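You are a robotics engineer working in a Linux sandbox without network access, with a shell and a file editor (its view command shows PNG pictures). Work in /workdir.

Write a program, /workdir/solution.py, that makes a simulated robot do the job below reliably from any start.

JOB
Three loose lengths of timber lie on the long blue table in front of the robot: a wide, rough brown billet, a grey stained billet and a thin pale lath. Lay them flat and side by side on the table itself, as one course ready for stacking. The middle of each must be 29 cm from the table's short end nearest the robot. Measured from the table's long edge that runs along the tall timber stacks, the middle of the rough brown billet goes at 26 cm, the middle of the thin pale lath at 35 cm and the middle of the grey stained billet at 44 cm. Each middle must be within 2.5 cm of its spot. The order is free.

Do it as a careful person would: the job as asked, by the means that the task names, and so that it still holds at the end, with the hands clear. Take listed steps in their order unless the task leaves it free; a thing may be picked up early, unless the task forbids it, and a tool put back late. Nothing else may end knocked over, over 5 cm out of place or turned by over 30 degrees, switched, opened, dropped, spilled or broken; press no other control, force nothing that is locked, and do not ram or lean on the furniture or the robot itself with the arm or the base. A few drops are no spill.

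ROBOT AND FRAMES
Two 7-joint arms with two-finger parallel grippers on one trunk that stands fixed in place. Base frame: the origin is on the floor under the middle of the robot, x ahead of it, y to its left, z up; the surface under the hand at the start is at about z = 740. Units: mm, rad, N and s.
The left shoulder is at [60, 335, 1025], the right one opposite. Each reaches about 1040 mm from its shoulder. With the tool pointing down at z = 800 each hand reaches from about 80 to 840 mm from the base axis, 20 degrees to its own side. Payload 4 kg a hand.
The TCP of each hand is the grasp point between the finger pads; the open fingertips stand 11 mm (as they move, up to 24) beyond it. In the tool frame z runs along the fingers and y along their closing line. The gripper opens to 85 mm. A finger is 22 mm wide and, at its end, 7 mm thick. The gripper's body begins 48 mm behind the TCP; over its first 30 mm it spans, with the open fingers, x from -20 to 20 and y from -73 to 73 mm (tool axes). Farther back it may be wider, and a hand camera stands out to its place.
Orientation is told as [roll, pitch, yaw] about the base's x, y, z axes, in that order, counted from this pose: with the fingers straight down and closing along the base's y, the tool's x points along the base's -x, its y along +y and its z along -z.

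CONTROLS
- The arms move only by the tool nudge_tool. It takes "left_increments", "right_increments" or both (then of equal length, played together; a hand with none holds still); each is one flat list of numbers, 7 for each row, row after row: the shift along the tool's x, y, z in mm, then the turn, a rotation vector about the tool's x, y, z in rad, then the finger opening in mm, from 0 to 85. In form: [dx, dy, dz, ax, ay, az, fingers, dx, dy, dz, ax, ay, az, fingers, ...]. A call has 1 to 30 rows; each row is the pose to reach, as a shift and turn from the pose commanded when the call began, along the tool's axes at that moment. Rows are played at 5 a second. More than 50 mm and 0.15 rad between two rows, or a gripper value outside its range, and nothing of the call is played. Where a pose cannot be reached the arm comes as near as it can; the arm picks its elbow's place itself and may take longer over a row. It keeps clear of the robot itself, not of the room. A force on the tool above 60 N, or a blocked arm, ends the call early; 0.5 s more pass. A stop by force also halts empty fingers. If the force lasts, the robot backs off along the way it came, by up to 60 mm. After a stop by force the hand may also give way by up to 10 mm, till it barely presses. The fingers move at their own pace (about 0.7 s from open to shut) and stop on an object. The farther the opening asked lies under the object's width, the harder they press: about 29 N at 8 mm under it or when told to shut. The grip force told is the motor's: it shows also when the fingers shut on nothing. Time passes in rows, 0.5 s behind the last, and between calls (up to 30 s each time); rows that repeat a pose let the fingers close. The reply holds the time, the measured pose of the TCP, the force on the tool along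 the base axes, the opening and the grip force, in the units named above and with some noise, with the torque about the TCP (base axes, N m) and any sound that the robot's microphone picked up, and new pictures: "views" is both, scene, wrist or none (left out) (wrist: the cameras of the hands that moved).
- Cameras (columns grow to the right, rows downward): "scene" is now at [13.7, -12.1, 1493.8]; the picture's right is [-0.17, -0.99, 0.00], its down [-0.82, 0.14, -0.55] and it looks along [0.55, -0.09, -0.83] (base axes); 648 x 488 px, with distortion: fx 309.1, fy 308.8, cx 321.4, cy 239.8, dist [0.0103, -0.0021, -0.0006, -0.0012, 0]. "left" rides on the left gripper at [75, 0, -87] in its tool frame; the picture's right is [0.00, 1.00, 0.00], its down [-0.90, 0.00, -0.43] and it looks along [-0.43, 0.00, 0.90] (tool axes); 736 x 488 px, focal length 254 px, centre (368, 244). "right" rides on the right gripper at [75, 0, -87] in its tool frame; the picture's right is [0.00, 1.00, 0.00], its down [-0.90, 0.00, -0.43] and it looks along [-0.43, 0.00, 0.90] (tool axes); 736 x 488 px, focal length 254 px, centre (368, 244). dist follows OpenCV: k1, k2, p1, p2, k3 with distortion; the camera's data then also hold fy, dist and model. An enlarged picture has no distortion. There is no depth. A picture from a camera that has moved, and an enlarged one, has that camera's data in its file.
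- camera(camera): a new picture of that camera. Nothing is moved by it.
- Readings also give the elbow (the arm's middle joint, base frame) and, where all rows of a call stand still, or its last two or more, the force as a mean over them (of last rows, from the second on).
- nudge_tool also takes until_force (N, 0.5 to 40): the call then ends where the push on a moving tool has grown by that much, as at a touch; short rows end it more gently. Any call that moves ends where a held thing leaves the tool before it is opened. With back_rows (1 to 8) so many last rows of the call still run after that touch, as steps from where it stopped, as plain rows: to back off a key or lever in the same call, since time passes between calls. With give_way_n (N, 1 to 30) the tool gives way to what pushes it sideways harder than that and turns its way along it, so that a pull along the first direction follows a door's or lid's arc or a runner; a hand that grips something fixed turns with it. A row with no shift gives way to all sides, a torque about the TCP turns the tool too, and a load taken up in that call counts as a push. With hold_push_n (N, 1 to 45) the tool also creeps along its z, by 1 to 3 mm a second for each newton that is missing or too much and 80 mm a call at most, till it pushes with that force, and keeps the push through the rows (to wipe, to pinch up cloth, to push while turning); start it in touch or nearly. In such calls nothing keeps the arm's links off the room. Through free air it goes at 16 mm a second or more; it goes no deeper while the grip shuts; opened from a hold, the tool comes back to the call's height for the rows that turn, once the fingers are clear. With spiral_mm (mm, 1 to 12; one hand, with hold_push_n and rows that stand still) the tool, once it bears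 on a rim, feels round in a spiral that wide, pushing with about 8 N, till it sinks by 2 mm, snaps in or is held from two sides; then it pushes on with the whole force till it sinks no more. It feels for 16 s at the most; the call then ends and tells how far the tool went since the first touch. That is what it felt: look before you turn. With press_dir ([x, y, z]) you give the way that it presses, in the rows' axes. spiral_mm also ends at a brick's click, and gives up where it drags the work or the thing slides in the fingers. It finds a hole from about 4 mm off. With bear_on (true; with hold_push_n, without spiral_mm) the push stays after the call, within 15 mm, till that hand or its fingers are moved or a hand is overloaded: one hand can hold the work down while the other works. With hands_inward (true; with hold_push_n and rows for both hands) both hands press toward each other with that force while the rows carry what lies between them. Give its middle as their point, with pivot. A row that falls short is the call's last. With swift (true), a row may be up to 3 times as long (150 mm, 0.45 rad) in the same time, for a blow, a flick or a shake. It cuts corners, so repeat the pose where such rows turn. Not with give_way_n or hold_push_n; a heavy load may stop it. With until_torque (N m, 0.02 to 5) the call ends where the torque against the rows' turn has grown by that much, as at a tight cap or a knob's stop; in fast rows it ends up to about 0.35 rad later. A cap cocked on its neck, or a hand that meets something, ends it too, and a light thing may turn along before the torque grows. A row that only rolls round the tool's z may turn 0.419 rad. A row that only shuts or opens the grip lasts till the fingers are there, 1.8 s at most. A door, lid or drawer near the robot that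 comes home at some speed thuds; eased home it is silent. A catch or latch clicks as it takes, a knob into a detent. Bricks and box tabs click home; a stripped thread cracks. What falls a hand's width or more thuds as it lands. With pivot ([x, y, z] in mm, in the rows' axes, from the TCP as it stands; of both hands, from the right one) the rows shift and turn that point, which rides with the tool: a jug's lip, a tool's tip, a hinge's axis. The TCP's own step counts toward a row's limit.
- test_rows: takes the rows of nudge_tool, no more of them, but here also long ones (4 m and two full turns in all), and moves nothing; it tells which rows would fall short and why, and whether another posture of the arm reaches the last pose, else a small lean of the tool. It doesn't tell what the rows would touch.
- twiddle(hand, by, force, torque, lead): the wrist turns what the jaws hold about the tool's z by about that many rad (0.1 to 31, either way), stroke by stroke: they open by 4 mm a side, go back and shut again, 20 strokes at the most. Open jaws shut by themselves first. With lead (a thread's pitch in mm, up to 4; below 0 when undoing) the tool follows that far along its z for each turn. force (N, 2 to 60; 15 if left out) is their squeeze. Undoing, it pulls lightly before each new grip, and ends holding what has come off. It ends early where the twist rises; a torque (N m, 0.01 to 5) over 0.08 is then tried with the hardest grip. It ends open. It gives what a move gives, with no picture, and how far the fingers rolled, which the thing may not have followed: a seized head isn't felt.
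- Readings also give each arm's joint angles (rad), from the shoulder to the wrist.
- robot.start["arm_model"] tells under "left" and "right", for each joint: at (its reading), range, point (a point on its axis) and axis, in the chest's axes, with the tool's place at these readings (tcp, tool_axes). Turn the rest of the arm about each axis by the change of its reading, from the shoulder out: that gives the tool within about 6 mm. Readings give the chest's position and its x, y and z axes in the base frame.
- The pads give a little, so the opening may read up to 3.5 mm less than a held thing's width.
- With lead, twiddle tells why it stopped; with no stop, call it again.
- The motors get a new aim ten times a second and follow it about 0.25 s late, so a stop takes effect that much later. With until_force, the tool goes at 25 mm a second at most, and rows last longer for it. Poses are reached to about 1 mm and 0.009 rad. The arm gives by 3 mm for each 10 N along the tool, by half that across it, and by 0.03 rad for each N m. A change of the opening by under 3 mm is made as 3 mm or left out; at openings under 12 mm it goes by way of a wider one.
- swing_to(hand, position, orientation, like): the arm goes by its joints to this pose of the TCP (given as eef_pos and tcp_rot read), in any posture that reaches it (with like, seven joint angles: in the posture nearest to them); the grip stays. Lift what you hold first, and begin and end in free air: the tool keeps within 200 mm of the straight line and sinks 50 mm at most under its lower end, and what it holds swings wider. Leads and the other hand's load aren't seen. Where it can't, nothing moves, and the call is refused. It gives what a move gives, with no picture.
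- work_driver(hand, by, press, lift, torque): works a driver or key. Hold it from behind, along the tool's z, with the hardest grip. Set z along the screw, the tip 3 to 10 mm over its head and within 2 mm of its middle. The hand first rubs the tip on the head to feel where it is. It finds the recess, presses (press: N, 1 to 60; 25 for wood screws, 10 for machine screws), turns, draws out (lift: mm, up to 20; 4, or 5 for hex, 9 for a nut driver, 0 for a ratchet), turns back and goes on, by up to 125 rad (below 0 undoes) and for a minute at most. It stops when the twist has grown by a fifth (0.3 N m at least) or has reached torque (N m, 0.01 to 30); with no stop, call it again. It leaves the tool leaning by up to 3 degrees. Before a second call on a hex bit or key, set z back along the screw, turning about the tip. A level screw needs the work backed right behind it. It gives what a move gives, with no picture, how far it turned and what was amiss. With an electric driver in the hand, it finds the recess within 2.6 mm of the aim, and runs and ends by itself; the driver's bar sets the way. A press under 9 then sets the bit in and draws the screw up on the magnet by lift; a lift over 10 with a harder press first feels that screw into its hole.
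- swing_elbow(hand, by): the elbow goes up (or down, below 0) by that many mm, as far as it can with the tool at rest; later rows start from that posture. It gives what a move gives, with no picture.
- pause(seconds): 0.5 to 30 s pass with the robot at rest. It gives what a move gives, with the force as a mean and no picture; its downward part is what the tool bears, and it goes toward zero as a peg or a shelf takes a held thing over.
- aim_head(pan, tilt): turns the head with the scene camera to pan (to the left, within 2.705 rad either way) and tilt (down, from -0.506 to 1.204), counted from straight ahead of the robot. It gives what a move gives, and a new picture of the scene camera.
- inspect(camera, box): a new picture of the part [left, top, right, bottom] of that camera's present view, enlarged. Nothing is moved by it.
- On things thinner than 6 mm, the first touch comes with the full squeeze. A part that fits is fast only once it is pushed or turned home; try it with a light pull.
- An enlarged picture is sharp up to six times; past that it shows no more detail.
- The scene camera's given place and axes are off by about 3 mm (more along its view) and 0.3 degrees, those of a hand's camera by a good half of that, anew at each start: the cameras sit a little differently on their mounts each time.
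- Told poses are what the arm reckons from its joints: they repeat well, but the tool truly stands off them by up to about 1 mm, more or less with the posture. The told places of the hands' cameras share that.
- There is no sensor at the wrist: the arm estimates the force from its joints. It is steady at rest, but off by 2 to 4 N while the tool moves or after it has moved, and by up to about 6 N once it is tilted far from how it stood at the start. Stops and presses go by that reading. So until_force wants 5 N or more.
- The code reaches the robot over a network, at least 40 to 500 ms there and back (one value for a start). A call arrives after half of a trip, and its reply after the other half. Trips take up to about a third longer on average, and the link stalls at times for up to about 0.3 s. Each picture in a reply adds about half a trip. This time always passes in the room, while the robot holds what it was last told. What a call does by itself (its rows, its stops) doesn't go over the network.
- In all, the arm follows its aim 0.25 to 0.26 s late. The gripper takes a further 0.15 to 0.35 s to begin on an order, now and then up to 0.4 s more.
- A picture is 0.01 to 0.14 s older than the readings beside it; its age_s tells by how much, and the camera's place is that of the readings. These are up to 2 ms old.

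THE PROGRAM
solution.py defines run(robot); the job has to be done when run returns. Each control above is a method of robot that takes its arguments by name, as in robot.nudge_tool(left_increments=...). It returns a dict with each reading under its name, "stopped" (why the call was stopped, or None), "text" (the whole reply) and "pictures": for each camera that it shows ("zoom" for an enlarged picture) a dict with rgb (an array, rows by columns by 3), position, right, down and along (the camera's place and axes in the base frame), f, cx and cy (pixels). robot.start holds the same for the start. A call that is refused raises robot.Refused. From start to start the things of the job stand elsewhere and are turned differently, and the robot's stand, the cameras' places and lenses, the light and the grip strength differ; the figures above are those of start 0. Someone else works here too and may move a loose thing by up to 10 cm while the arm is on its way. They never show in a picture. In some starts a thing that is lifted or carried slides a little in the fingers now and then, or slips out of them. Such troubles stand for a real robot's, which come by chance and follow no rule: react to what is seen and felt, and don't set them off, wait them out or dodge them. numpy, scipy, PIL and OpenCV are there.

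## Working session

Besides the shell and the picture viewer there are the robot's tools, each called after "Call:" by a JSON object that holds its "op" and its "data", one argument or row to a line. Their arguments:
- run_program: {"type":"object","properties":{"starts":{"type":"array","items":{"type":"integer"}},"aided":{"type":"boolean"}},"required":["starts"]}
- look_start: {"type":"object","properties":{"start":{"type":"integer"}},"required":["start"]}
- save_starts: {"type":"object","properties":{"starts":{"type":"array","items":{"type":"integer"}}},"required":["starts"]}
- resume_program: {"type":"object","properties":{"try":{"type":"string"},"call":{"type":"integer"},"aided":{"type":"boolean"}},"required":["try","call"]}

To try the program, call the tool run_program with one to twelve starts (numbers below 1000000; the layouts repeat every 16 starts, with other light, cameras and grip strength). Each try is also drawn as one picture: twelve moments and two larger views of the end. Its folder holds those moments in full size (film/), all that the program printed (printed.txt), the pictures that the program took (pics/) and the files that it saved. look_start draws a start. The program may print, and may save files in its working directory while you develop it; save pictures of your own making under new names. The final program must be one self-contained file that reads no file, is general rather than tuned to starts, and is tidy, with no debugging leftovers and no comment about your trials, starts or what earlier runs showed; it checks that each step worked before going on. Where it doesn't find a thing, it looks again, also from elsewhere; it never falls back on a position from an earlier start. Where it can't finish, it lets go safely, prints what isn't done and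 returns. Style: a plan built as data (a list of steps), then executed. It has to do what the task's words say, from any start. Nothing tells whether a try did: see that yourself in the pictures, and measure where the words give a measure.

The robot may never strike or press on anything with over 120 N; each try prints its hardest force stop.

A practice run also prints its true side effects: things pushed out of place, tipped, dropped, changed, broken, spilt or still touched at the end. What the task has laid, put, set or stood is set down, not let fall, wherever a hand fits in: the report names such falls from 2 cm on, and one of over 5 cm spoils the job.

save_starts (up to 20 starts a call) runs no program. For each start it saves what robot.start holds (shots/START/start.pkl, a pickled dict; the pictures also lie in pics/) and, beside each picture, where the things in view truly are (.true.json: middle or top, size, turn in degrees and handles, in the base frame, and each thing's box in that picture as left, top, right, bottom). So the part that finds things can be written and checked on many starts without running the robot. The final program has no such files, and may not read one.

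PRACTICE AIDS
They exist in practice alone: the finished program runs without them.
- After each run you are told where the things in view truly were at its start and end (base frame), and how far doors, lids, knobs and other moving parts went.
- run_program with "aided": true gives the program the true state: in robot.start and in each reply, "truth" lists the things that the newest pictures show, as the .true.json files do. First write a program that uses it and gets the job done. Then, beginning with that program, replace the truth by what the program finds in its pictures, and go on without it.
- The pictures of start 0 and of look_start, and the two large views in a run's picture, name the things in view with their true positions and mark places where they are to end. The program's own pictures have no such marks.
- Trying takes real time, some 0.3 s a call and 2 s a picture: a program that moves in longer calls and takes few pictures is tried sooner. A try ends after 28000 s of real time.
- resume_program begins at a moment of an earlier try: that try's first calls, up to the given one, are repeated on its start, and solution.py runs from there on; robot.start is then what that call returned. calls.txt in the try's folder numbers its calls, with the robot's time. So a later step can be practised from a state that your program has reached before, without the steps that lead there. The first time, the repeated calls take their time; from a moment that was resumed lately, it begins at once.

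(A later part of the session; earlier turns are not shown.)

Call:
{"op": "run_program", "data": {
  "starts": [0],
  "aided": true
}}

```text
start 0: the program ran to its end; ended at 97 s after 38 calls; force stops 0; side effects: none; picture: runs/002_start0/film.png
truly, at the start (base frame, mm): rough dark billet middle [566.0, -313.0, 751.0], turned 90.0 degrees; far table top top [420.0, -80.0, 740.0], turned 90.0 degrees; sticker lath middle [559.0, 114.0, 750.0], turned 90.0 degrees; stained billet middle [490.0, 229.0, 752.0], turned 90.0 degrees
truly, at the end (base frame, mm): rough dark billet middle [541.0, -170.0, 751.0], turned 90.0 degrees; far table top top [420.0, -80.0, 740.0], turned 90.0 degrees; sticker lath middle [542.0, -80.0, 750.0], turned 90.0 degrees; stained billet middle [540.0, 9.0, 752.0], turned 90.0 degrees
ght': ([566.0, -313.0, 767], 0, 0)} {'views': 'wrist'}
    None 79.5 [('right_eef_pos', [565.9, -313.2, 767.9]), ('right_tcp_rot', [0.0, -0.002, 0.002]), ('right_ft_force', [-1.5, 1.0, 2.6]), ('right_moment', [-0.09, -0.29, -0.22]), ('right_opening', 65.3), ('right_grip_force', 28.3), ('right_elbow', [380.1, -526.9, 1214.9])]
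>> {'right': ([566.0, -313.0, 795], 0, 0)} {'views': 'both'}
    None 82.1 [('right_eef_pos', [566.1, -312.5, 793.5]), ('right_tcp_rot', [0.0, 0.0, -0.006]), ('right_ft_force', [-0.1, 0.9, -6.0]), ('right_moment', [-0.09, 0.18, -0.15]), ('right_opening', 65.3), ('right_grip_force', 28.4), ('right_elbow', [371.9, -525.0, 1230.0])]
>> {'right': ([540.0, -170.0, 795], 0, 0)} {'views': 'both'}
    None 84.6 [('right_eef_pos', [539.5, -170.5, 795.8]), ('right_tcp_rot', [-0.002, 0.002, 0.005]), ('right_ft_force', [-0.5, -1.1, -5.1]), ('right_moment', [0.08, -0.06, 0.04]), ('right_opening', 65.3), ('right_grip_force', 28.4), ('right_elbow', [411.8, -426.1, 1235.1])]
>> {'right': ([540.0, -170.0, 762], 0, 0)} {'until_force': 8, 'views': 'wrist'}
    stopped in row 9 (right hand): the force on the tool changed by as much as was asked; the commanded pose now lies on the row's line, as far along as the tool got 88.0 [('right_eef_pos', [540.0, -168.9, 767.8]), ('right_tcp_rot', [0.0, 0.0, 0.005]), ('right_ft_force', [-0.5, 0.5, -1.3]), ('right_moment', [-0.26, 0.19, -0.3]), ('right_opening', 65.3), ('right_grip_force', 28.2), ('right_elbow', [421.0, -422.0, 1221.0])]
>> {'right': (array([ 540. , -168.9,  767.8]), 0, 85)} {}
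    None 89.8 [('right_eef_pos', [540.2, -169.1, 768.0]), ('right_tcp_rot', [0.0, -0.002, -0.002]), ('right_ft_force', [-0.5, 0.8, 0.1]), ('right_moment', [-0.16, 0.02, -0.09]), ('right_opening', 85.2), ('right_grip_force', 0.1), ('right_elbow', [419.9, -422.0, 1221.9])]
>> {'right': ([540.0, -170.0, 950], 0, 85)} {'views': 'both'}
    None 92.5 [('right_eef_pos', [540.0, -171.7, 948.9]), ('right_tcp_rot', [0.0, 0.0, -0.002]), ('right_ft_force', [-1.9, 0.1, -0.8]), ('right_moment', [-0.09, 0.03, -0.14]), ('right_opening', 85.2), ('right_grip_force', 0.1), ('right_elbow', [359.8, -426.1, 1304.0])]
>> {'right': ([420, -540, 1020], 0, 85)} {'views': 'scene'}
    None 96.6 [('right_eef_pos', [419.2, -538.5, 1019.9]), ('right_tcp_rot', [-0.002, -0.002, -0.002]), ('right_ft_force', [-1.2, -1.7, -0.4]), ('right_moment', [0.3, -0.1, -0.26]), ('right_opening', 85.2), ('right_grip_force', 0.1), ('right_elbow', [114.0, -615.8, 1329.1])]
```

```bash
cd /workdir; ls runs/002_start0 runs/002_start0/pics; cut -c1-420 runs/002_start0/printed.txt | head -120; head -50 runs/002_start0/calls.txt | cut -c1-150
```

```text
runs/002_start0:
calls.txt
film
film.png
pics
printed.txt
solution.py

runs/002_start0/pics:
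000_left.json
000_left.png
000_right.json
000_right.png
000_scene.json
000_scene.png
002_scene.json
002_scene.png
003_zoom.json
003_zoom.png
004_zoom.json
004_zoom.png
005_zoom.json
005_zoom.png
006_left.json
006_left.png
006_scene.json
006_scene.png
007_left.json
007_left.png
007_scene.json
007_scene.png
008_left.json
008_left.png
008_scene.json
008_scene.png
009_left.json
009_left.png
010_left.json
010_left.png
011_left.json
011_left.png
011_scene.json
011_scene.png
012_left.json
012_left.png
012_scene.json
012_scene.png
013_left.json
013_left.png
016_left.json
016_left.png
016_scene.json
016_scene.png
017_scene.json
017_scene.png
018_left.json
018_left.png
018_scene.json
018_scene.png
019_left.json
019_left.png
019_scene.json
019_scene.png
020_left.json
020_left.png
020_scene.json
020_scene.png
021_left.json
021_left.png
022_left.json
022_left.png
024_left.json
024_left.png
024_scene.json
024_scene.png
025_left.json
025_left.png
025_scene.json
025_scene.png
026_left.json
026_left.png
028_left.json
028_left.png
028_scene.json
028_scene.png
029_scene.json
029_scene.png
030_right.json
030_right.png
030_scene.json
030_scene.png
031_right.json
031_right.png
031_scene.json
031_scene.png
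032_right.json
032_right.png
032_scene.json
032_scene.png
033_right.json
033_right.png
034_right.json
034_right.png
035_right.json
035_right.png
035_scene.json
035_scene.png
036_right.json
036_right.png
036_scene.json
036_scene.png
037_right.json
037_right.png
040_right.json
040_right.png
040_scene.json
040_scene.png
041_scene.json
041_scene.png
{'rough dark billet': {'name': 'rough dark billet', 'centre': [566.0, -313.0, 751.0], 'size': [65.0, 554.0, 22.0], 'yaw': 90.0, 'tilt': 0, 'foot_top_z': [740.0, 762.0]}, 'far table top': {'name': 'far table top', 'top': [420.0, -80.0, 740.0], 'size': [640.0, 300.0], 'yaw': 90.0}, 'sticker lath': {'name': 'sticker lath', 'centre': [559.0, 114.0, 750.0], 'size': [30.0, 500.0, 20.0], 'yaw': 90.0, 'tilt': 0, 'foot_top_z'
>> {'left': ([420, 520, 1020], 0, 85), 'right': ([420, -540, 1020], 0, 85)} {}
    None 2.8 [('left_eef_pos', [419.6, 520.8, 1020.1]), ('left_tcp_rot', [-0.004, -0.003, -0.001]), ('left_ft_force', [0.5, 0.8, -1.6]), ('left_moment', [-0.02, 0.13, 0.05]), ('left_opening', 85.2), ('left_grip_force', 0.1), ('left_elbow', [110.2, 550.8, 1379.0]), ('right_eef_pos', [419.6, -540.5, 1020.0]), ('right_tcp_rot', [0.003, -0.004, 0.004]), ('right_ft_force', [-0.5, 1.7, 0.2]), ('right_moment', [-0.33, -0.07
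time: 4.3
left_eef_pos: [419.5, 520.0, 1020.0]
left_tcp_rot: [0.0, 0.0, -0.002]
left_ft_force: [0.5, 1.0, -0.8]
left_moment: [0.0, 0.17, 0.03]
left_opening: 85.2
left_grip_force: 0.1
left_joint angles: [-1.3, 0.581, -1.318, 1.611, 0.569, 1.4, 3.063]
left_elbow: [111.1, 550.0, 1380.1]
right_eef_pos: [419.7, -540.3, 1020.2]
right_tcp_rot: [0.0, 0.0, 0.002]
right_ft_force: [-0.7, 0.8, 0.1]
right_moment: [-0.21, -0.13, -0.12]
right_opening: 85.2
right_grip_force: 0.0
right_joint angles: [-1.344, 0.764, -1.543, 1.58, 0.764, 1.545, 2.93]
right_elbow: [113.1, -612.2, 1332.9]
chest position: [0.0, 0.0, 1024.8]
chest axes: [[1.0, 0.0, 0.0], [0.0, 1.0, 0.0], [0.0, 0.0, 1.0]]
head pan, tilt: [0.002, 1.0]
1.74 times; it has an f, cx and cy of its own
{'position': array([1.3600e+01, 1.0000e-01, 1.4926e+03]), 'right': array([ 0.0016, -1.    ,  0.    ]), 'down': array([-0.8416, -0.0013, -0.5401]), 'along': array([ 0.5401,  0.0009, -0.8416]), 'f': 538.8, 'cx': 299.8, 'cy': 243.1, 'age_s': 0.107, 'rgb': (488, 648, 3)}
>> {'left': ([559.0, 114.0, 950], 0, 85)} {'views': 'both'}
    None 10.4 [('left_eef_pos', [559.5, 114.5, 948.5]), ('left_tcp_rot', [0.002, 0.004, 0.002]), ('left_ft_force', [-0.4, 1.0, 0.2]), ('left_moment', [-0.17, -0.01, -0.05]), ('left_opening', 85.2), ('left_grip_force', 0.1), ('left_elbow', [372.3, 361.1, 1306.0])]
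>> {'left': ([559.0, 114.0, 860], 0, 54.0)} {'views': 'both'}
    None 13.2 [('left_eef_pos', [558.8, 113.1, 859.7]), ('left_tcp_rot', [0.002, 0.004, 0.0]), ('left_ft_force', [0.7, 1.6, 0.4]), ('left_moment', [-0.26, 0.21, 0.04]), ('left_opening', 54.4), ('left_grip_force', 0.1), ('left_elbow', [398.9, 362.2, 1272.9])]
>> {'left': ([559.0, 114.0, 800], 0, 54.0)} {'views': 'both'}
    None 15.0 [('left_eef_pos', [559.3, 113.7, 800.2]), ('left_tcp_rot', [0.002, -0.007, 0.0]), ('left_ft_force', [0.5, 0.2, 1.3]), ('left_moment', [0.02, 0.33, 0.05]), ('left_opening', 54.4), ('left_grip_force', 0.1), ('left_elbow', [415.9, 357.2, 1247.8])]
[{'name': 'rough dark billet', 'centre': [566.0, -313.0, 751.0], 'size': [65.0, 554.0, 22.0], 'yaw': 90.0, 'tilt': 0, 'foot_top_z': [740.0, 762.0]}, {'name': 'far table top', 'top': [420.0, -80.0, 740.0], 'size': [640.0, 300.0], 'yaw': 90.0}, {'name': 'sticker lath', 'centre': [559.0, 114.0, 750.0], 'size': [30.0, 500.0, 20.0], 'yaw': 90.0, 'tilt': 0, 'foot_top_z': [740.0, 760.0]}, {'name': 'stained billet', 'centre'
>> {'left': ([559.0, 114.0, 767], 0, 54.0)} {'until_force': 8, 'views': 'wrist'}
    None 17.6 [('left_eef_pos', [559.4, 114.8, 766.9]), ('left_tcp_rot', [0.002, 0.003, 0.002]), ('left_ft_force', [0.5, 1.7, 0.9]), ('left_moment', [-0.23, 0.26, 0.19]), ('left_opening', 54.4), ('left_grip_force', 0.0), ('left_elbow', [427.0, 354.0, 1230.1])]
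>> {'left': ([559.0, 114.0, 767], 0, 0)} {'views': 'wrist'}
    None 19.6 [('left_eef_pos', [558.6, 113.6, 767.1]), ('left_tcp_rot', [-0.007, 0.002, 0.0]), ('left_ft_force', [0.9, 0.5, 0.6]), ('left_moment', [0.06, 0.34, 0.11]), ('left_opening', 29.9), ('left_grip_force', 28.8), ('left_elbow', [425.8, 354.9, 1231.2])]
>> {'left': ([559.0, 114.0, 795], 0, 0)} {'views': 'both'}
    None 21.5 [('left_eef_pos', [559.0, 113.5, 794.6]), ('left_tcp_rot', [0.002, 0.0, 0.0]), ('left_ft_force', [0.2, 1.1, -1.6]), ('left_moment', [-0.22, 0.09, -0.08]), ('left_opening', 29.9), ('left_grip_force', 29.0), ('left_elbow', [418.1, 355.2, 1245.1])]
>> {'left': ([540.0, -80.0, 795], 0, 0)} {'views': 'both'}
    None 24.4 [('left_eef_pos', [538.8, -80.1, 793.7]), ('left_tcp_rot', [0.002, -0.003, 0.0]), ('left_ft_force', [-0.5, 0.5, -1.4]), ('left_moment', [-0.07, 0.03, 0.15]), ('left_opening', 29.9), ('left_grip_force', 28.9), ('left_elbow', [419.1, 194.9, 1197.0])]
>> {'left': ([540.0, -80.0, 762], 0, 0)} {'until_force': 8, 'views': 'wrist'}
    None 27.4 [('left_eef_pos', [540.6, -79.7, 766.9]), ('left_tcp_rot', [-0.003, -0.002, 0.0]), ('left_ft_force', [-0.1, 2.0, 5.0]), ('left_moment', [-0.08, 0.4, 0.25]), ('left_opening', 29.9), ('left_grip_force', 28.4), ('left_elbow', [425.1, 193.0, 1182.9])]
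>> {'left': (array([540.6, -79.7, 766.9]), 0, 54.0)} {}
    None 29.7 [('left_eef_pos', [540.8, -79.5, 763.0]), ('left_tcp_rot', [0.005, 0.0, 0.0]), ('left_ft_force', [1.6, 0.9, -0.3]), ('left_moment', [-0.09, 0.44, -0.02]), ('left_opening', 54.4), ('left_grip_force', 0.0), ('left_elbow', [425.1, 189.8, 1180.9])]
>> {'left': ([540.0, -80.0, 950], 0, 54.0)} {'views': 'both'}
    None 32.4 [('left_eef_pos', [540.6, -79.7, 949.0]), ('left_tcp_rot', [-0.002, 0.001, -0.002]), ('left_ft_force', [1.4, 0.5, -0.4]), ('left_moment', [0.0, 0.38, 0.06]), ('left_opening', 54.4), ('left_grip_force', 0.1), ('left_elbow', [383.2, 193.0, 1256.8])]
>> {'left': ([420, 520, 1020], 0, 85)} {'views': 'scene'}
    None 37.1 [('left_eef_pos', [420.0, 520.6, 1020.6]), ('left_tcp_rot', [-0.007, -0.002, -0.002]), ('left_ft_force', [0.1, 2.0, 0.0]), ('left_moment', [-0.28, 0.05, -0.02]), ('left_opening', 85.2), ('left_grip_force', 0.1), ('left_elbow', [115.1, 599.0, 1344.0])]
>> {'left': ([490.0, 229.0, 950], 0, 85)} {'views': 'both'}
    None 40.6 [('left_eef_pos', [489.9, 230.0, 948.5]), ('left_tcp_rot', [0.0, 0.003, 0.0]), ('left_ft_force', [0.3, 1.6, -0.2]), ('left_moment', [-0.19, 0.09, -0.03]), ('left_opening', 85.2), ('left_grip_force', 0.1), ('left_elbow', [301.9, 466.9, 1341.0])]
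>> {'left': ([490.0, 229.0, 860], 0, 74.0)} {'views': 'both'}
    None 42.6 [('left_eef_pos', [489.7, 229.1, 859.5]), ('left_tcp_rot', [0.011, 0.004, -0.002]), ('left_ft_force', [1.0, 0.4, 1.4]), ('left_moment', [-0.01, 0.3, -0.09]), ('left_opening', 74.5), ('left_grip_force', 0.2), ('left_elbow', [342.0, 466.1, 1306.1])]
>> {'left': ([490.0, 229.0, 800], 0, 74.0)} {'views': 'both'}
    None 44.4 [('left_eef_pos', [490.9, 228.7, 800.1]), ('left_tcp_rot', [-0.007, -0.002, 0.002]), ('left_ft_force', [1.0, 0.8, 0.8]), ('left_moment', [-0.06, 0.3, 0.06]), ('left_opening', 74.5), ('left_grip_force', 0.0), ('left_elbow', [367.0, 464.8, 1279.0])]
[{'name': 'rough dark billet', 'centre': [566.0, -313.0, 751.0], 'size': [65.0, 554.0, 22.0], 'yaw': 90.0, 'tilt': 0, 'foot_top_z': [740.0, 762.0]}, {'name': 'far table top', 'top': [420.0, -80.0, 740.0], 'size': [640.0, 300.0], 'yaw': 90.0}, {'name': 'sticker lath', 'centre': [542.0, -80.0, 750.0], 'size': [30.0, 500.0, 20.0], 'yaw': 90.0, 'tilt': 0, 'foot_top_z': [740.0, 760.0]}, {'name': 'stained billet', 'centre'
>> {'left': ([490.0, 229.0, 767], 0, 74.0)} {'until_force': 8, 'views': 'wrist'}
    None 47.9 [('left_eef_pos', [490.1, 229.0, 767.3]), ('left_tcp_rot', [0.002, -0.002, 0.002]), ('left_ft_force', [1.4, 1.0, 0.1]), ('left_moment', [-0.01, 0.37, 0.15]), ('left_opening', 74.5), ('left_grip_force', 0.0), ('left_elbow', [382.9, 459.7, 1261.1])]
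>> {'left': ([490.0, 229.0, 767], 0, 0)} {'views': 'wrist'}
    None 50.3 [('left_eef_pos', [489.9, 229.0, 767.1]), ('left_tcp_rot', [0.002, -0.002, 0.0]), ('left_ft_force', [1.5, 0.9, 0.0]), ('left_moment', [0.02, 0.16, 0.24]), ('left_opening', 50.0), ('left_grip_force', 29.0), ('left_elbow', [382.9, 459.7, 1261.1])]
>> {'left': ([490.0, 229.0, 795], 0, 0)} {'views': 'both'}
    None 52.2 [('left_eef_pos', [490.5, 229.0, 794.5]), ('left_tcp_rot', [0.002, -0.002, 0.002]), ('left_ft_force', [-0.7, 0.4, -4.3]), ('left_moment', [0.06, 0.08, -0.17]), ('left_opening', 50.0), ('left_grip_force', 28.3), ('left_elbow', [370.2, 463.0, 1276.1])]
>> {'left': ([540.0, 10.0, 795], 0, 0)} {'views': 'both'}
    None 55.4 [('left_eef_pos', [539.3, 9.8, 794.9]), ('left_tcp_rot', [-0.004, 0.002, -0.004]), ('left_ft_force', [1.2, 1.0, -3.8]), ('left_moment', [-0.1, 0.33, 0.03]), ('left_opening', 50.0), ('left_grip_force', 28.7), ('left_elbow', [432.1, 284.0, 1217.0])]
>> {'left': ([540.0, 10.0, 762], 0, 0)} {'until_force': 8, 'views': 'wrist'}
    stopped in row 8 (left hand): the force on the tool changed by as much as was asked; the commanded pose now lies on the row's line, as far along as the tool got 58.4 [('left_eef_pos', [540.3, 9.5, 776.5]), ('left_tcp_rot', [-0.002, -0.002, -0.005]), ('left_ft_force', [0.7, 0.1, -2.7]), ('left_moment', [0.11, 0.09, 0.2]), ('left_opening', 50.0), ('left_grip_force', 29.1), ('left_elbow', [436.0, 280.2, 1208.0])]
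>> {'left': (array([540.3,   9.5, 776.5]), 0, 74.0)} {}
    None 60.3 [('left_eef_pos', [539.9, 10.4, 776.5]), ('left_tcp_rot', [-0.002, 0.007, 0.007]), ('left_ft_force', [0.6, 0.2, 0.9]), ('left_moment', [0.07, 0.15, 0.18]), ('left_opening', 74.8), ('left_grip_force', 0.0), ('left_elbow', [436.1, 281.0, 1206.9])]
>> {'left': ([540.0, 10.0, 950], 0, 74.0)} {'views': 'both'}
    None 63.0 [('left_eef_pos', [539.2, 8.7, 948.9]), ('left_tcp_rot', [0.003, -0.003, -0.002]), ('left_ft_force', [0.4, 1.7, 1.1]), ('left_moment', [-0.14, 0.16, 0.02]), ('left_opening', 74.8), ('left_grip_force', 0.0), ('left_elbow', [390.0, 284.0, 1282.1])]
>> {'left': ([420, 520, 1020], 0, 85)} {'views': 'scene'}
    None 68.0 [('left_eef_pos', [419.2, 519.2, 1021.3]), ('left_tcp_rot', [0.003, -0.003, -0.002]), ('left_ft_force', [1.2, 2.0, -0.3]), ('left_moment', [-0.29, 0.24, -0.08]), ('left_opening', 85.2), ('left_grip_force', 0.1), ('left_elbow', [115.0, 600.0, 1343.0])]
>> {'right': ([566.0, -313.0, 950], 0, 85)} {'views': 'both'}
    None 71.3 [('right_eef_pos', [566.1, -313.8, 950.4]), ('right_tcp_rot', [0.0, 0.0, 0.002]), ('right_ft_force', [-0.6, 0.0, 1.7]), ('right_moment', [-0.14, 0.09, 0.02]), ('right_opening', 85.2), ('right_grip_force', 0.1), ('right_elbow', [323.9, -511.0, 1297.9])]
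>> {'right': ([566.0, -313.0, 860], 0, 85)} {'views': 'both'}
    None 73.2 [('right_eef_pos', [565.6, -312.5, 860.4]), ('right_tcp_rot', [0.0, 0.0, 0.003]), ('right_ft_force', [-1.2, -1.1, 1.8]), ('right_moment', [0.22, -0.23, -0.03]), ('right_opening', 85.2), ('right_grip_force', 0.1), ('right_elbow', [350.1, -522.0, 1262.0])]
>> {'right': ([566.0, -313.0, 800], 0, 85)} {'views': 'both'}
    None 74.9 [('right_eef_pos', [565.9, -313.3, 799.6]), ('right_tcp_rot', [-0.001, 0.0, -0.005]), ('right_ft_force', [-0.7, 1.3, 1.5]), ('right_moment', [-0.38, 0.09, -0.07]), ('right_opening', 85.2), ('right_grip_force', 0.1), ('right_elbow', [369.0, -524.2, 1235.0])]
[{'name': 'rough dark billet', 'centre': [566.0, -313.0, 751.0], 'size': [65.0, 554.0, 22.0], 'yaw': 90.0, 'tilt': 0, 'foot_top_z': [740.0, 762.0]}, {'name': 'far table top', 'top': [420.0, -80.0, 740.0], 'size': [640.0, 300.0], 'yaw': 90.0}, {'name': 'sticker lath', 'centre': [542.0, -80.0, 750.0], 'size': [30.0, 500.0, 20.0], 'yaw': 90.0, 'tilt': 0, 'foot_top_z': [740.0, 760.0]}, {'name': 'stained billet', 'centre'
>> {'right': ([566.0, -313.0, 767], 0, 85)} {'until_force': 8, 'views': 'wrist'}
    None 77.7 [('right_eef_pos', [566.9, -312.8, 767.0]), ('right_tcp_rot', [0.0, 0.0, 0.002]), ('right_ft_force', [-0.4, 0.3, 0.1]), ('right_moment', [-0.04, 0.18, -0.13]), ('right_opening', 85.2), ('right_grip_force', 0.1), ('right_elbow', [381.2, -526.0, 1213.9])]
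>> {'right': ([566.0, -313.0, 767], 0, 0)} {'views': 'wrist'}
    None 79.5 [('right_eef_pos', [565.9, -313.2, 767.9]), ('right_tcp_rot', [0.0, -0.002, 0.002]), ('right_ft_force', [-1.5, 1.0, 2.6]), ('right_moment', [-0.09, -0.29, -0.22]), ('right_opening', 65.3), ('right_grip_force', 28.3), ('right_elbow', [380.1, -526.9, 1214.9])]
>> {'right': ([566.0, -313.0, 795], 0, 0)} {'views': 'both'}
    None 82.1 [('right_eef_pos', [566.1, -312.5, 793.5]), ('right_tcp_rot', [0.0, 0.0, -0.006]), ('right_ft_force', [-0.1, 0.9, -6.0]), ('right_moment', [-0.09, 0.18, -0.15]), ('right_opening', 65.3), ('right_grip_force', 28.4), ('right_elbow', [371.9, -525.0, 1230.0])]
>> {'right': ([540.0, -170.0, 795], 0, 0)} {'views': 'both'}
    None 84.6 [('right_eef_pos', [539.5, -170.5, 795.8]), ('right_tcp_rot', [-0.002, 0.002, 0.005]), ('right_ft_force', [-0.5, -1.1, -5.1]), ('right_moment', [0.08, -0.06, 0.04]), ('right_opening', 65.3), ('right_grip_force', 28.4), ('right_elbow', [411.8, -426.1, 1235.1])]
>> {'right': ([540.0, -170.0, 762], 0, 0)} {'until_force': 8, 'views': 'wrist'}
    stopped in row 9 (right hand): the force on the tool changed by as much as was asked; the commanded pose now lies on the row's line, as far along as the tool got 88.0 [('right_eef_pos', [540.0, -168.9, 767.8]), ('right_tcp_rot', [0.0, 0.0, 0.005]), ('right_ft_force', [-0.5, 0.5, -1.3]), ('right_moment', [-0.26, 0.19, -0.3]), ('right_opening', 65.3), ('right_grip_force', 28.2), ('right_elbow', [421.0, -422.0, 1221
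>> {'right': (array([ 540. , -168.9,  767.8]), 0, 85)} {}
    None 89.8 [('right_eef_pos', [540.2, -169.1, 768.0]), ('right_tcp_rot', [0.0, -0.002, -0.002]), ('right_ft_force', [-0.5, 0.8, 0.1]), ('right_moment', [-0.16, 0.02, -0.09]), ('right_opening', 85.2), ('right_grip_force', 0.1), ('right_elbow', [419.9, -422.0, 1221.9])]
>> {'right': ([540.0, -170.0, 950], 0, 85)} {'views': 'both'}
    None 92.5 [('right_eef_pos', [540.0, -171.7, 948.9]), ('right_tcp_rot', [0.0, 0.0, -0.002]), ('right_ft_force', [-1.9, 0.1, -0.8]), ('right_moment', [-0.09, 0.03, -0.14]), ('right_opening', 85.2), ('right_grip_force', 0.1), ('right_elbow', [359.8, -426.1, 1304.0])]
>> {'right': ([420, -540, 1020], 0, 85)} {'views': 'scene'}
    None 96.6 [('right_eef_pos', [419.2, -538.5, 1019.9]), ('right_tcp_rot', [-0.002, -0.002, -0.002]), ('right_ft_force', [-1.2, -1.7, -0.4]), ('right_moment', [0.3, -0.1, -0.26]), ('right_opening', 85.2), ('right_grip_force', 0.1), ('right_elbow', [114.0, -615.8, 1329.1])]
1 2.8 s nudge_tool
2 4.3 s aim_head
3 5.0 s inspect
4 5.7 s inspect
5 6.3 s inspect
6 10.4 s nudge_tool
7 13.2 s nudge_tool
8 15.0 s nudge_tool
9 17.6 s nudge_tool
10 19.6 s nudge_tool
11 21.5 s nudge_tool
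12 24.4 s nudge_tool
13 27.4 s nudge_tool
14 29.7 s nudge_tool
15 32.4 s nudge_tool
16 37.1 s nudge_tool
17 40.6 s nudge_tool
18 42.6 s nudge_tool
19 44.4 s nudge_tool
20 47.9 s nudge_tool
21 50.3 s nudge_tool
22 52.2 s nudge_tool
23 55.4 s nudge_tool
24 58.4 s nudge_tool
25 60.3 s nudge_tool
26 63.0 s nudge_tool
27 68.0 s nudge_tool
28 71.3 s nudge_tool
29 73.2 s nudge_tool
30 74.9 s nudge_tool
31 77.7 s nudge_tool
32 79.5 s nudge_tool
33 82.1 s nudge_tool
34 84.6 s nudge_tool
35 88.0 s nudge_tool
36 89.8 s nudge_tool
37 92.5 s nudge_tool
38 96.6 s nudge_tool
```

View /workdir/runs/002_start0/film.png

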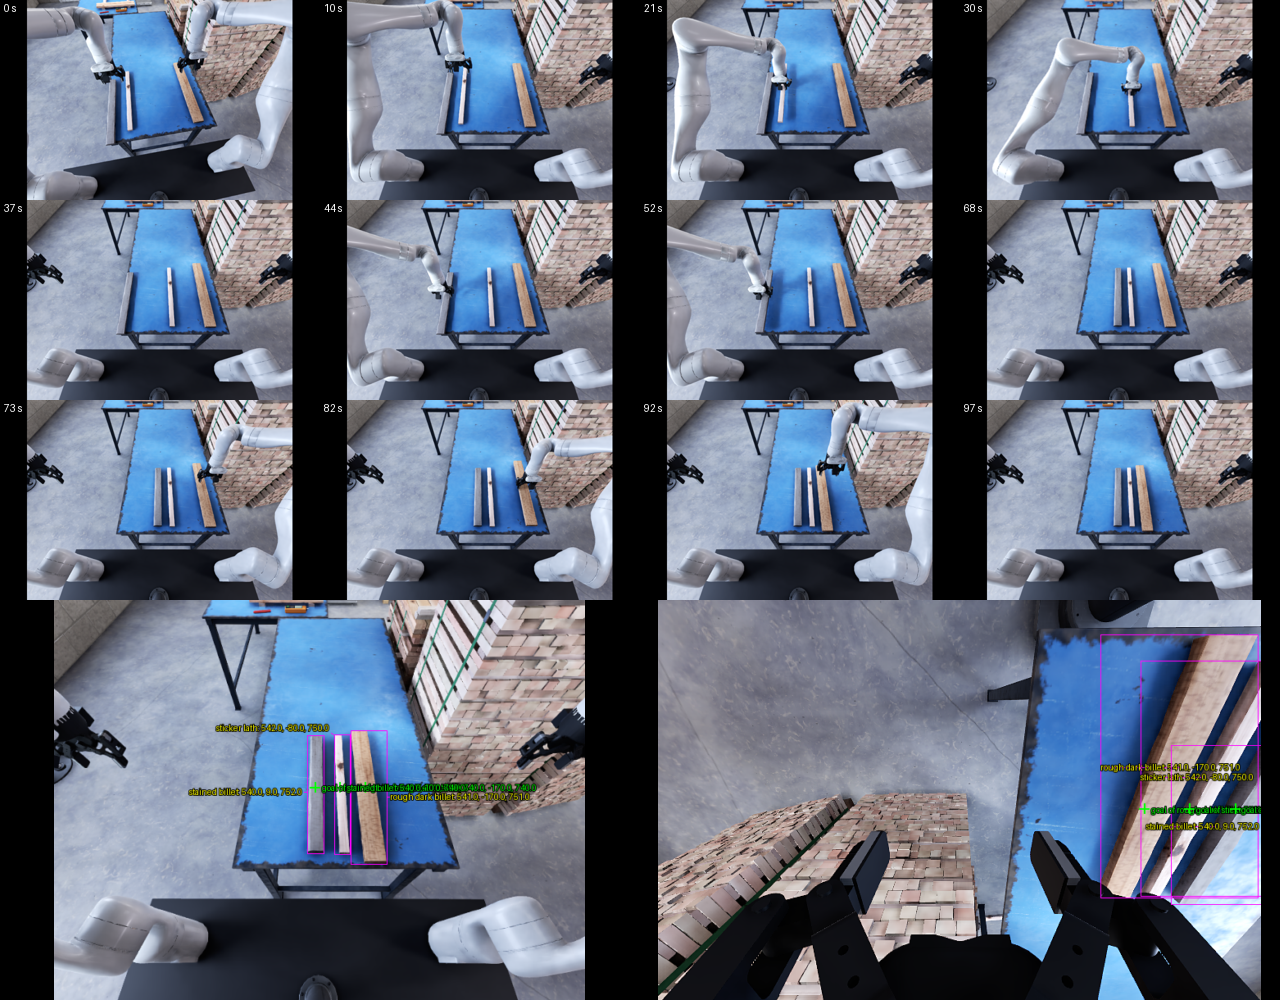

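```bash
cd /workdir; cat > my/mont.py <<'EOF'
import sys
from PIL import Image, ImageDraw
out,cols,scale=sys.argv[1],int(sys.argv[2]),float(sys.argv[3]); fs=sys.argv[4:]
ims=[Image.open(f).convert('RGB') for f in fs]
w=int(max(i.width for i in ims)*scale); h=int(max(i.height for i in ims)*scale)
W=Image.new('RGB',(w*cols,h*((len(ims)+cols-1)//cols)))
for k,(i,f) in enumerate(zip(ims,fs)):
    i=i.resize((int(i.width*scale),int(i.height*scale)),Image.LANCZOS); ImageDraw.Draw(i).text((4,4),f[-30:],fill=(255,255,0))
    W.paste(i,((k%cols)*w,(k//cols)*h))
W.save(out)
EOF
P=runs/002_start0/pics; python3 my/mont.py my/a.png 2 1 $P/002_scene.png $P/003_zoom.png $P/004_zoom.png $P/005_zoom.png
python3 my/mont.py my/b.png 3 0.7 $P/018_left.png $P/019_left.png $P/020_left.png $P/021_left.png $P/022_left.png $P/024_left.png $P/025_left.png $P/026_left.png $P/028_left.png
```

```text
(no output)
```

View /workdir/my/a.png

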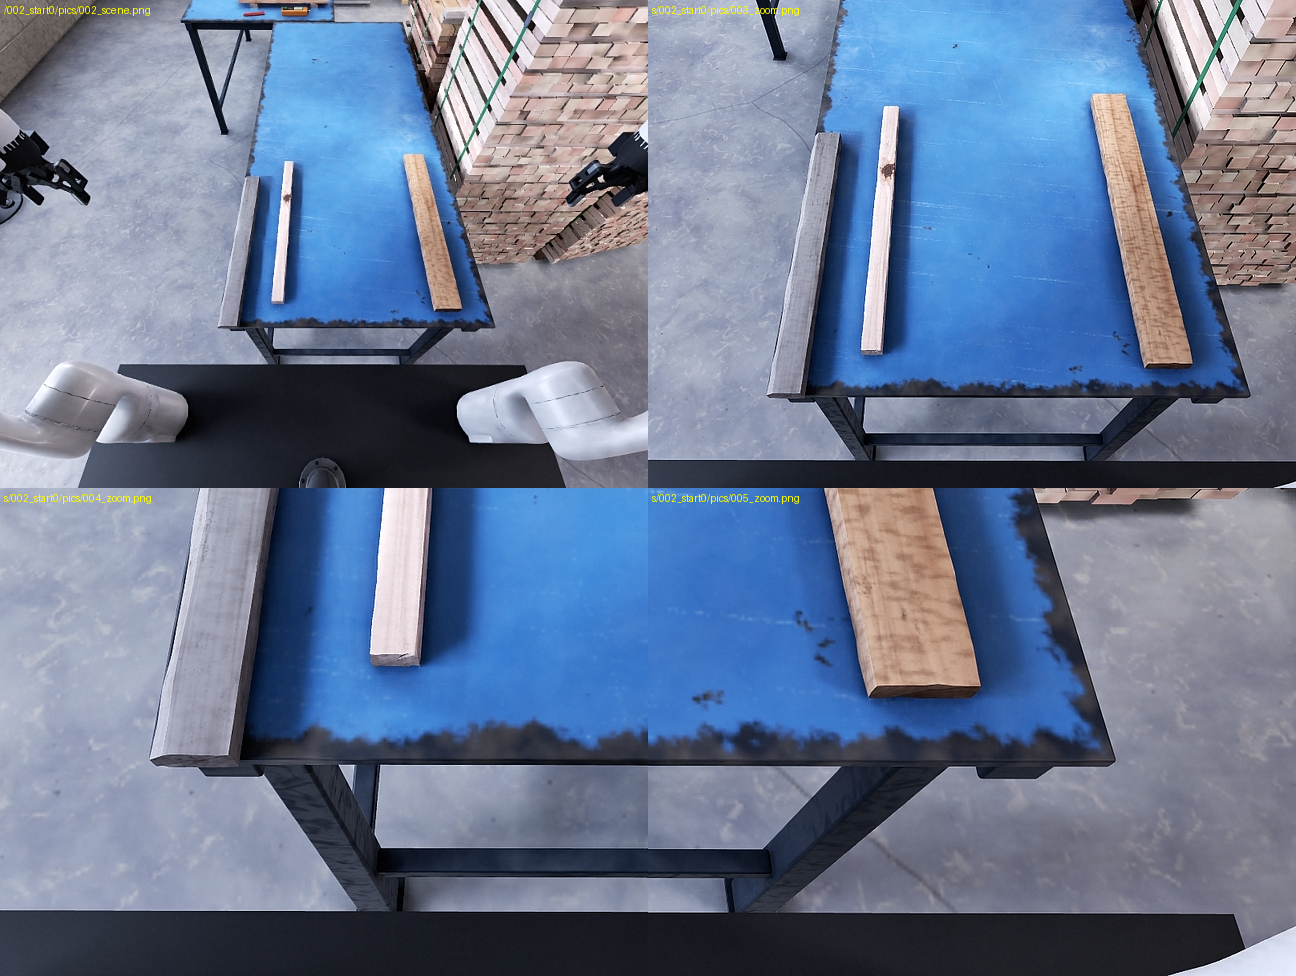

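View /workdir/my/b.png

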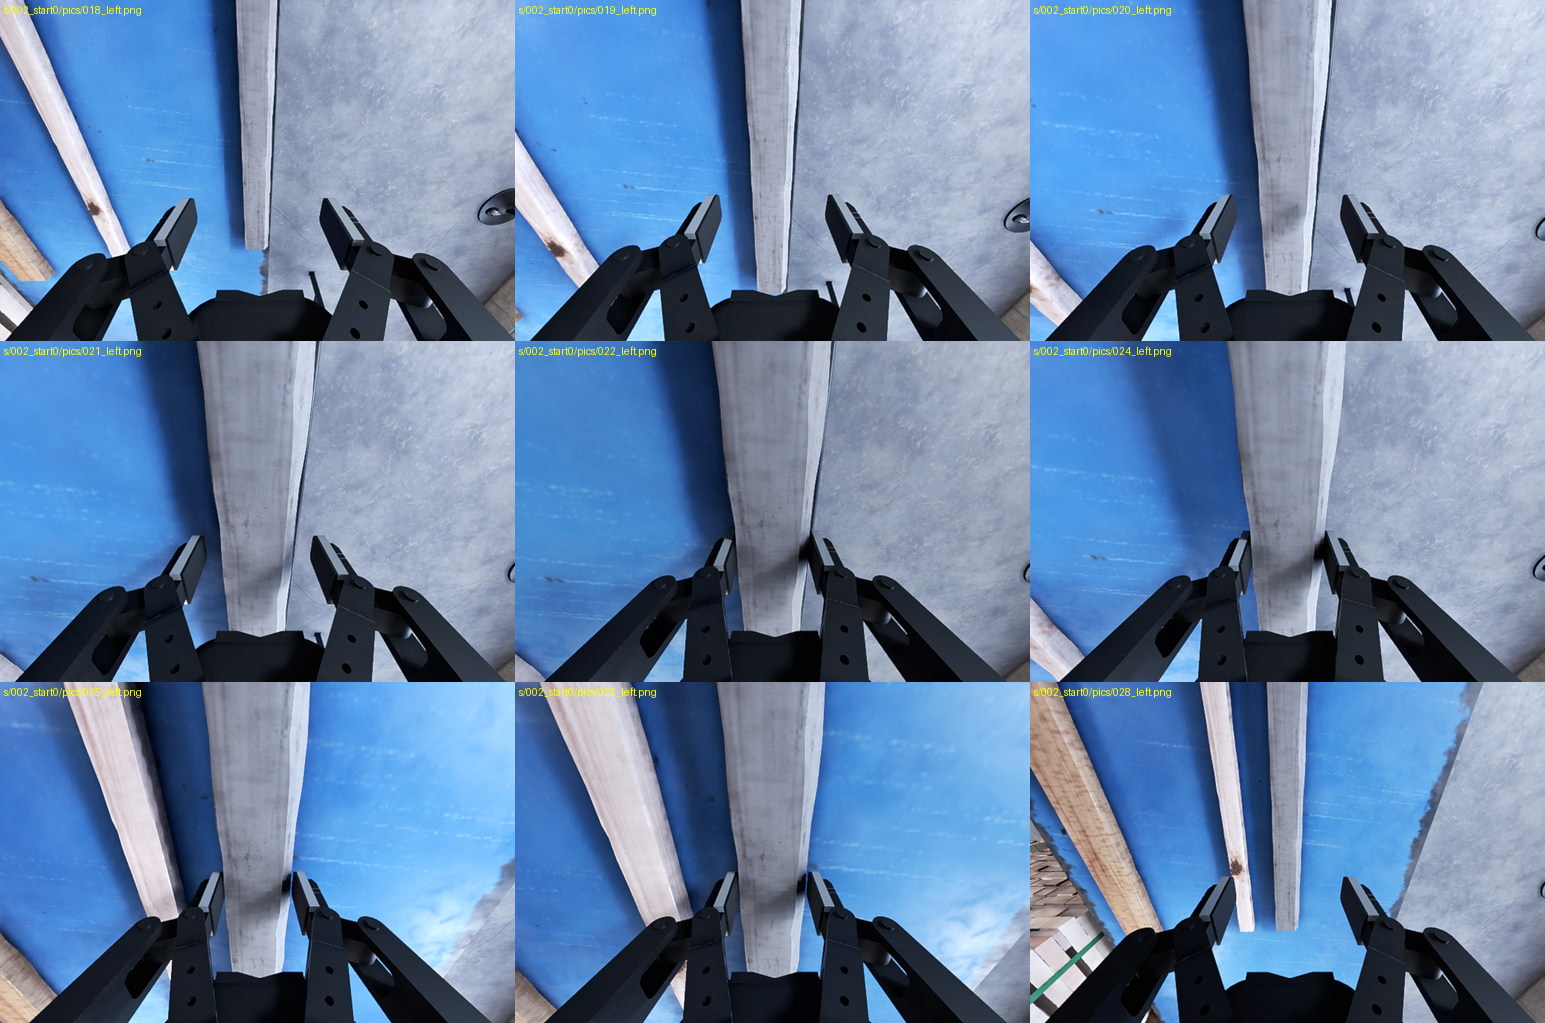

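```bash
cd /workdir; cat > solution.py <<'EOF'
import numpy as np, pickle
from scipy.spatial.transform import Rotation as Rot
R0=np.diag([-1.,1,-1])
LOG=[]
class Bot:
    def __init__(s,robot): s.r=robot; s.last=robot.start; s.T={}; s.note(robot.start,'start')
    def note(s,r,tag):
        if r.get('truth') and r.get('pictures'):
            for t in r['truth']:
                o=s.T.get(t['name'])
                if o and 'centre' in t and (np.linalg.norm(np.subtract(o['centre'],t['centre']))>2 or abs(o['yaw']-t['yaw'])>1 or o['tilt']!=t['tilt']) and tag not in('lift','carry','set'):
                    print('  CHANGE',tag,t['name'],o['centre'],'->',t['centre'],t['yaw'],t['tilt'])
                s.T[t['name']]=t
            LOG.append(dict(tag=tag,read={k:v for k,v in s.last.items() if k not in('pictures','truth')},pictures=r['pictures'],truth=dict(s.T)))
    def pose(s,h):
        return np.array(s.last[h+'_eef_pos'],float), Rot.from_euler('xyz',s.last[h+'_tcp_rot']).as_matrix()@R0
    def rows(s,h,p,yaw,op,n):
        p0,R=s.pose(h); R1=Rot.from_euler('z',yaw).as_matrix()@R0
        d=R.T@(np.array(p)-p0); rv=Rot.from_matrix(R.T@R1).as_rotvec()
        out=[]
        for i in list(range(1,n+1))+[n]: out+=list(d*i/n)+list(rv*i/n)+[op]
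        return [float(v) for v in out]
    def move(s,goals,step=40,tag='',**kw):
        n=max(max(1,int(np.ceil(np.linalg.norm(np.array(g[0])-s.pose(h)[0])/step)),int(np.ceil(abs(g[1]-s.last[h+'_tcp_rot'][2])/.1))) for h,g in goals.items())
        a={h+'_increments':s.rows(h,*g,min(n,29)) for h,g in goals.items()}
        s.last=s.r.nudge_tool(**a,**kw); s.note(s.last,tag)
        h=list(goals)[0]
        extra=[l for l in s.last['text'].split('\n') if not l.startswith(('left_','right_','chest','head','time'))]
        if s.last['stopped'] or extra or np.linalg.norm(s.pose(h)[0]-goals[h][0])>4: print('  STOP',tag,s.last['stopped'],extra,goals[h][0],s.last[h+'_eef_pos'],s.last[h+'_ft_force'],s.last[h+'_opening'])
        return s.last
    def grip(s,h,op):
        s.last=s.r.nudge_tool(**{h+'_increments':[0,0,0,0,0,0,op]*2})
    def survey(s):
        s.move({'left':([420,520,1020],0,85),'right':([420,-540,1020],0,85)})
        s.note(s.r.inspect(camera='scene',box=[140,95,510,375]),'survey')
def ext(w): return 11+.92*(np.sqrt(57.15**2-(w/2-4.9)**2)-43.04)
def run(robot):
    b=Bot(robot); T=b.T
    b.move({'left':([420,520,1020],0,85),'right':([420,-540,1020],0,85)})
    b.last=robot.aim_head(pan=0,tilt=1.0); b.note(b.last,'head')
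    b.note(robot.inspect(camera='scene',box=[140,95,510,375]),'survey')
    top=T['far table top']['top']; gx=top[0]-170+290; ey=top[1]-350
    def at(n): return np.array(T[n]['centre'][:2]), np.radians((T[n]['yaw'])%180-90)
    for name,h,off in (('rough dark billet','right',260),('sticker lath','left',350),('stained billet','left',440))*2:
      for attempt in range(4):
        c,yaw=at(name); w=T[name]['size'][0]
        if np.linalg.norm(c-[gx,ey+off])<6 and abs(yaw)<.03: break
        b.move({h:([*c,940],yaw,85)},views='both',tag='high')
        if np.linalg.norm(at(name)[0]-c)>3: continue
        gap=min(abs(at(n)[0][1]-c[1])-(w+T[n]['size'][0])/2 for n in T if n!=name and 'centre' in T[n])
        op=min(85,w+2*min(11,(gap-8)/2))
        b.move({h:([*c,805],yaw,op)},views='both',tag='low')
        if np.linalg.norm(at(name)[0]-c)>3: b.move({h:([*c,940],yaw,op)}); continue
        zg=743+ext(w)
        b.move({h:([*c,zg],yaw,op)},step=10,until_force=14,tag='down')
        b.grip(h,0); f0=b.last[h+'_ft_force'][2]
        r=b.move({h:([*c,zg+32],yaw,0)},step=10,views='both',tag='lift')
        print(name,'gap',gap,'open',r[h+'_opening'],r[h+'_grip_force'],'f',f0,r[h+'_ft_force'][2],'lift',np.round(T[name]['centre']-b.pose(h)[0],1),T[name]['yaw'],T[name]['tilt'])
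        if not r['stopped']:
            r=b.move({h:([gx,ey+off,zg+32],0,0)},step=25,views='both',tag='carry')
            print('     carry',r[h+'_opening'],r[h+'_ft_force'][2],np.round(T[name]['centre']-b.pose(h)[0],1),T[name]['yaw'],T[name]['tilt'])
        if not r['stopped']:
            r=b.move({h:([gx,ey+off,zg-1],0,0)},step=4,until_force=14,tag='set')
            print('     set',r[h+'_ft_force'][2],round(r[h+'_eef_pos'][2]-zg,1))
        b.grip(h,min(85,w+22))
        p=b.pose(h)[0]
        b.move({h:([*p[:2],940],0,min(85,w+22))},views='both',tag='after')
        b.survey()
    with open('log.pkl','wb') as f: pickle.dump(LOG,f)
EOF
```

```text
(no output)
```

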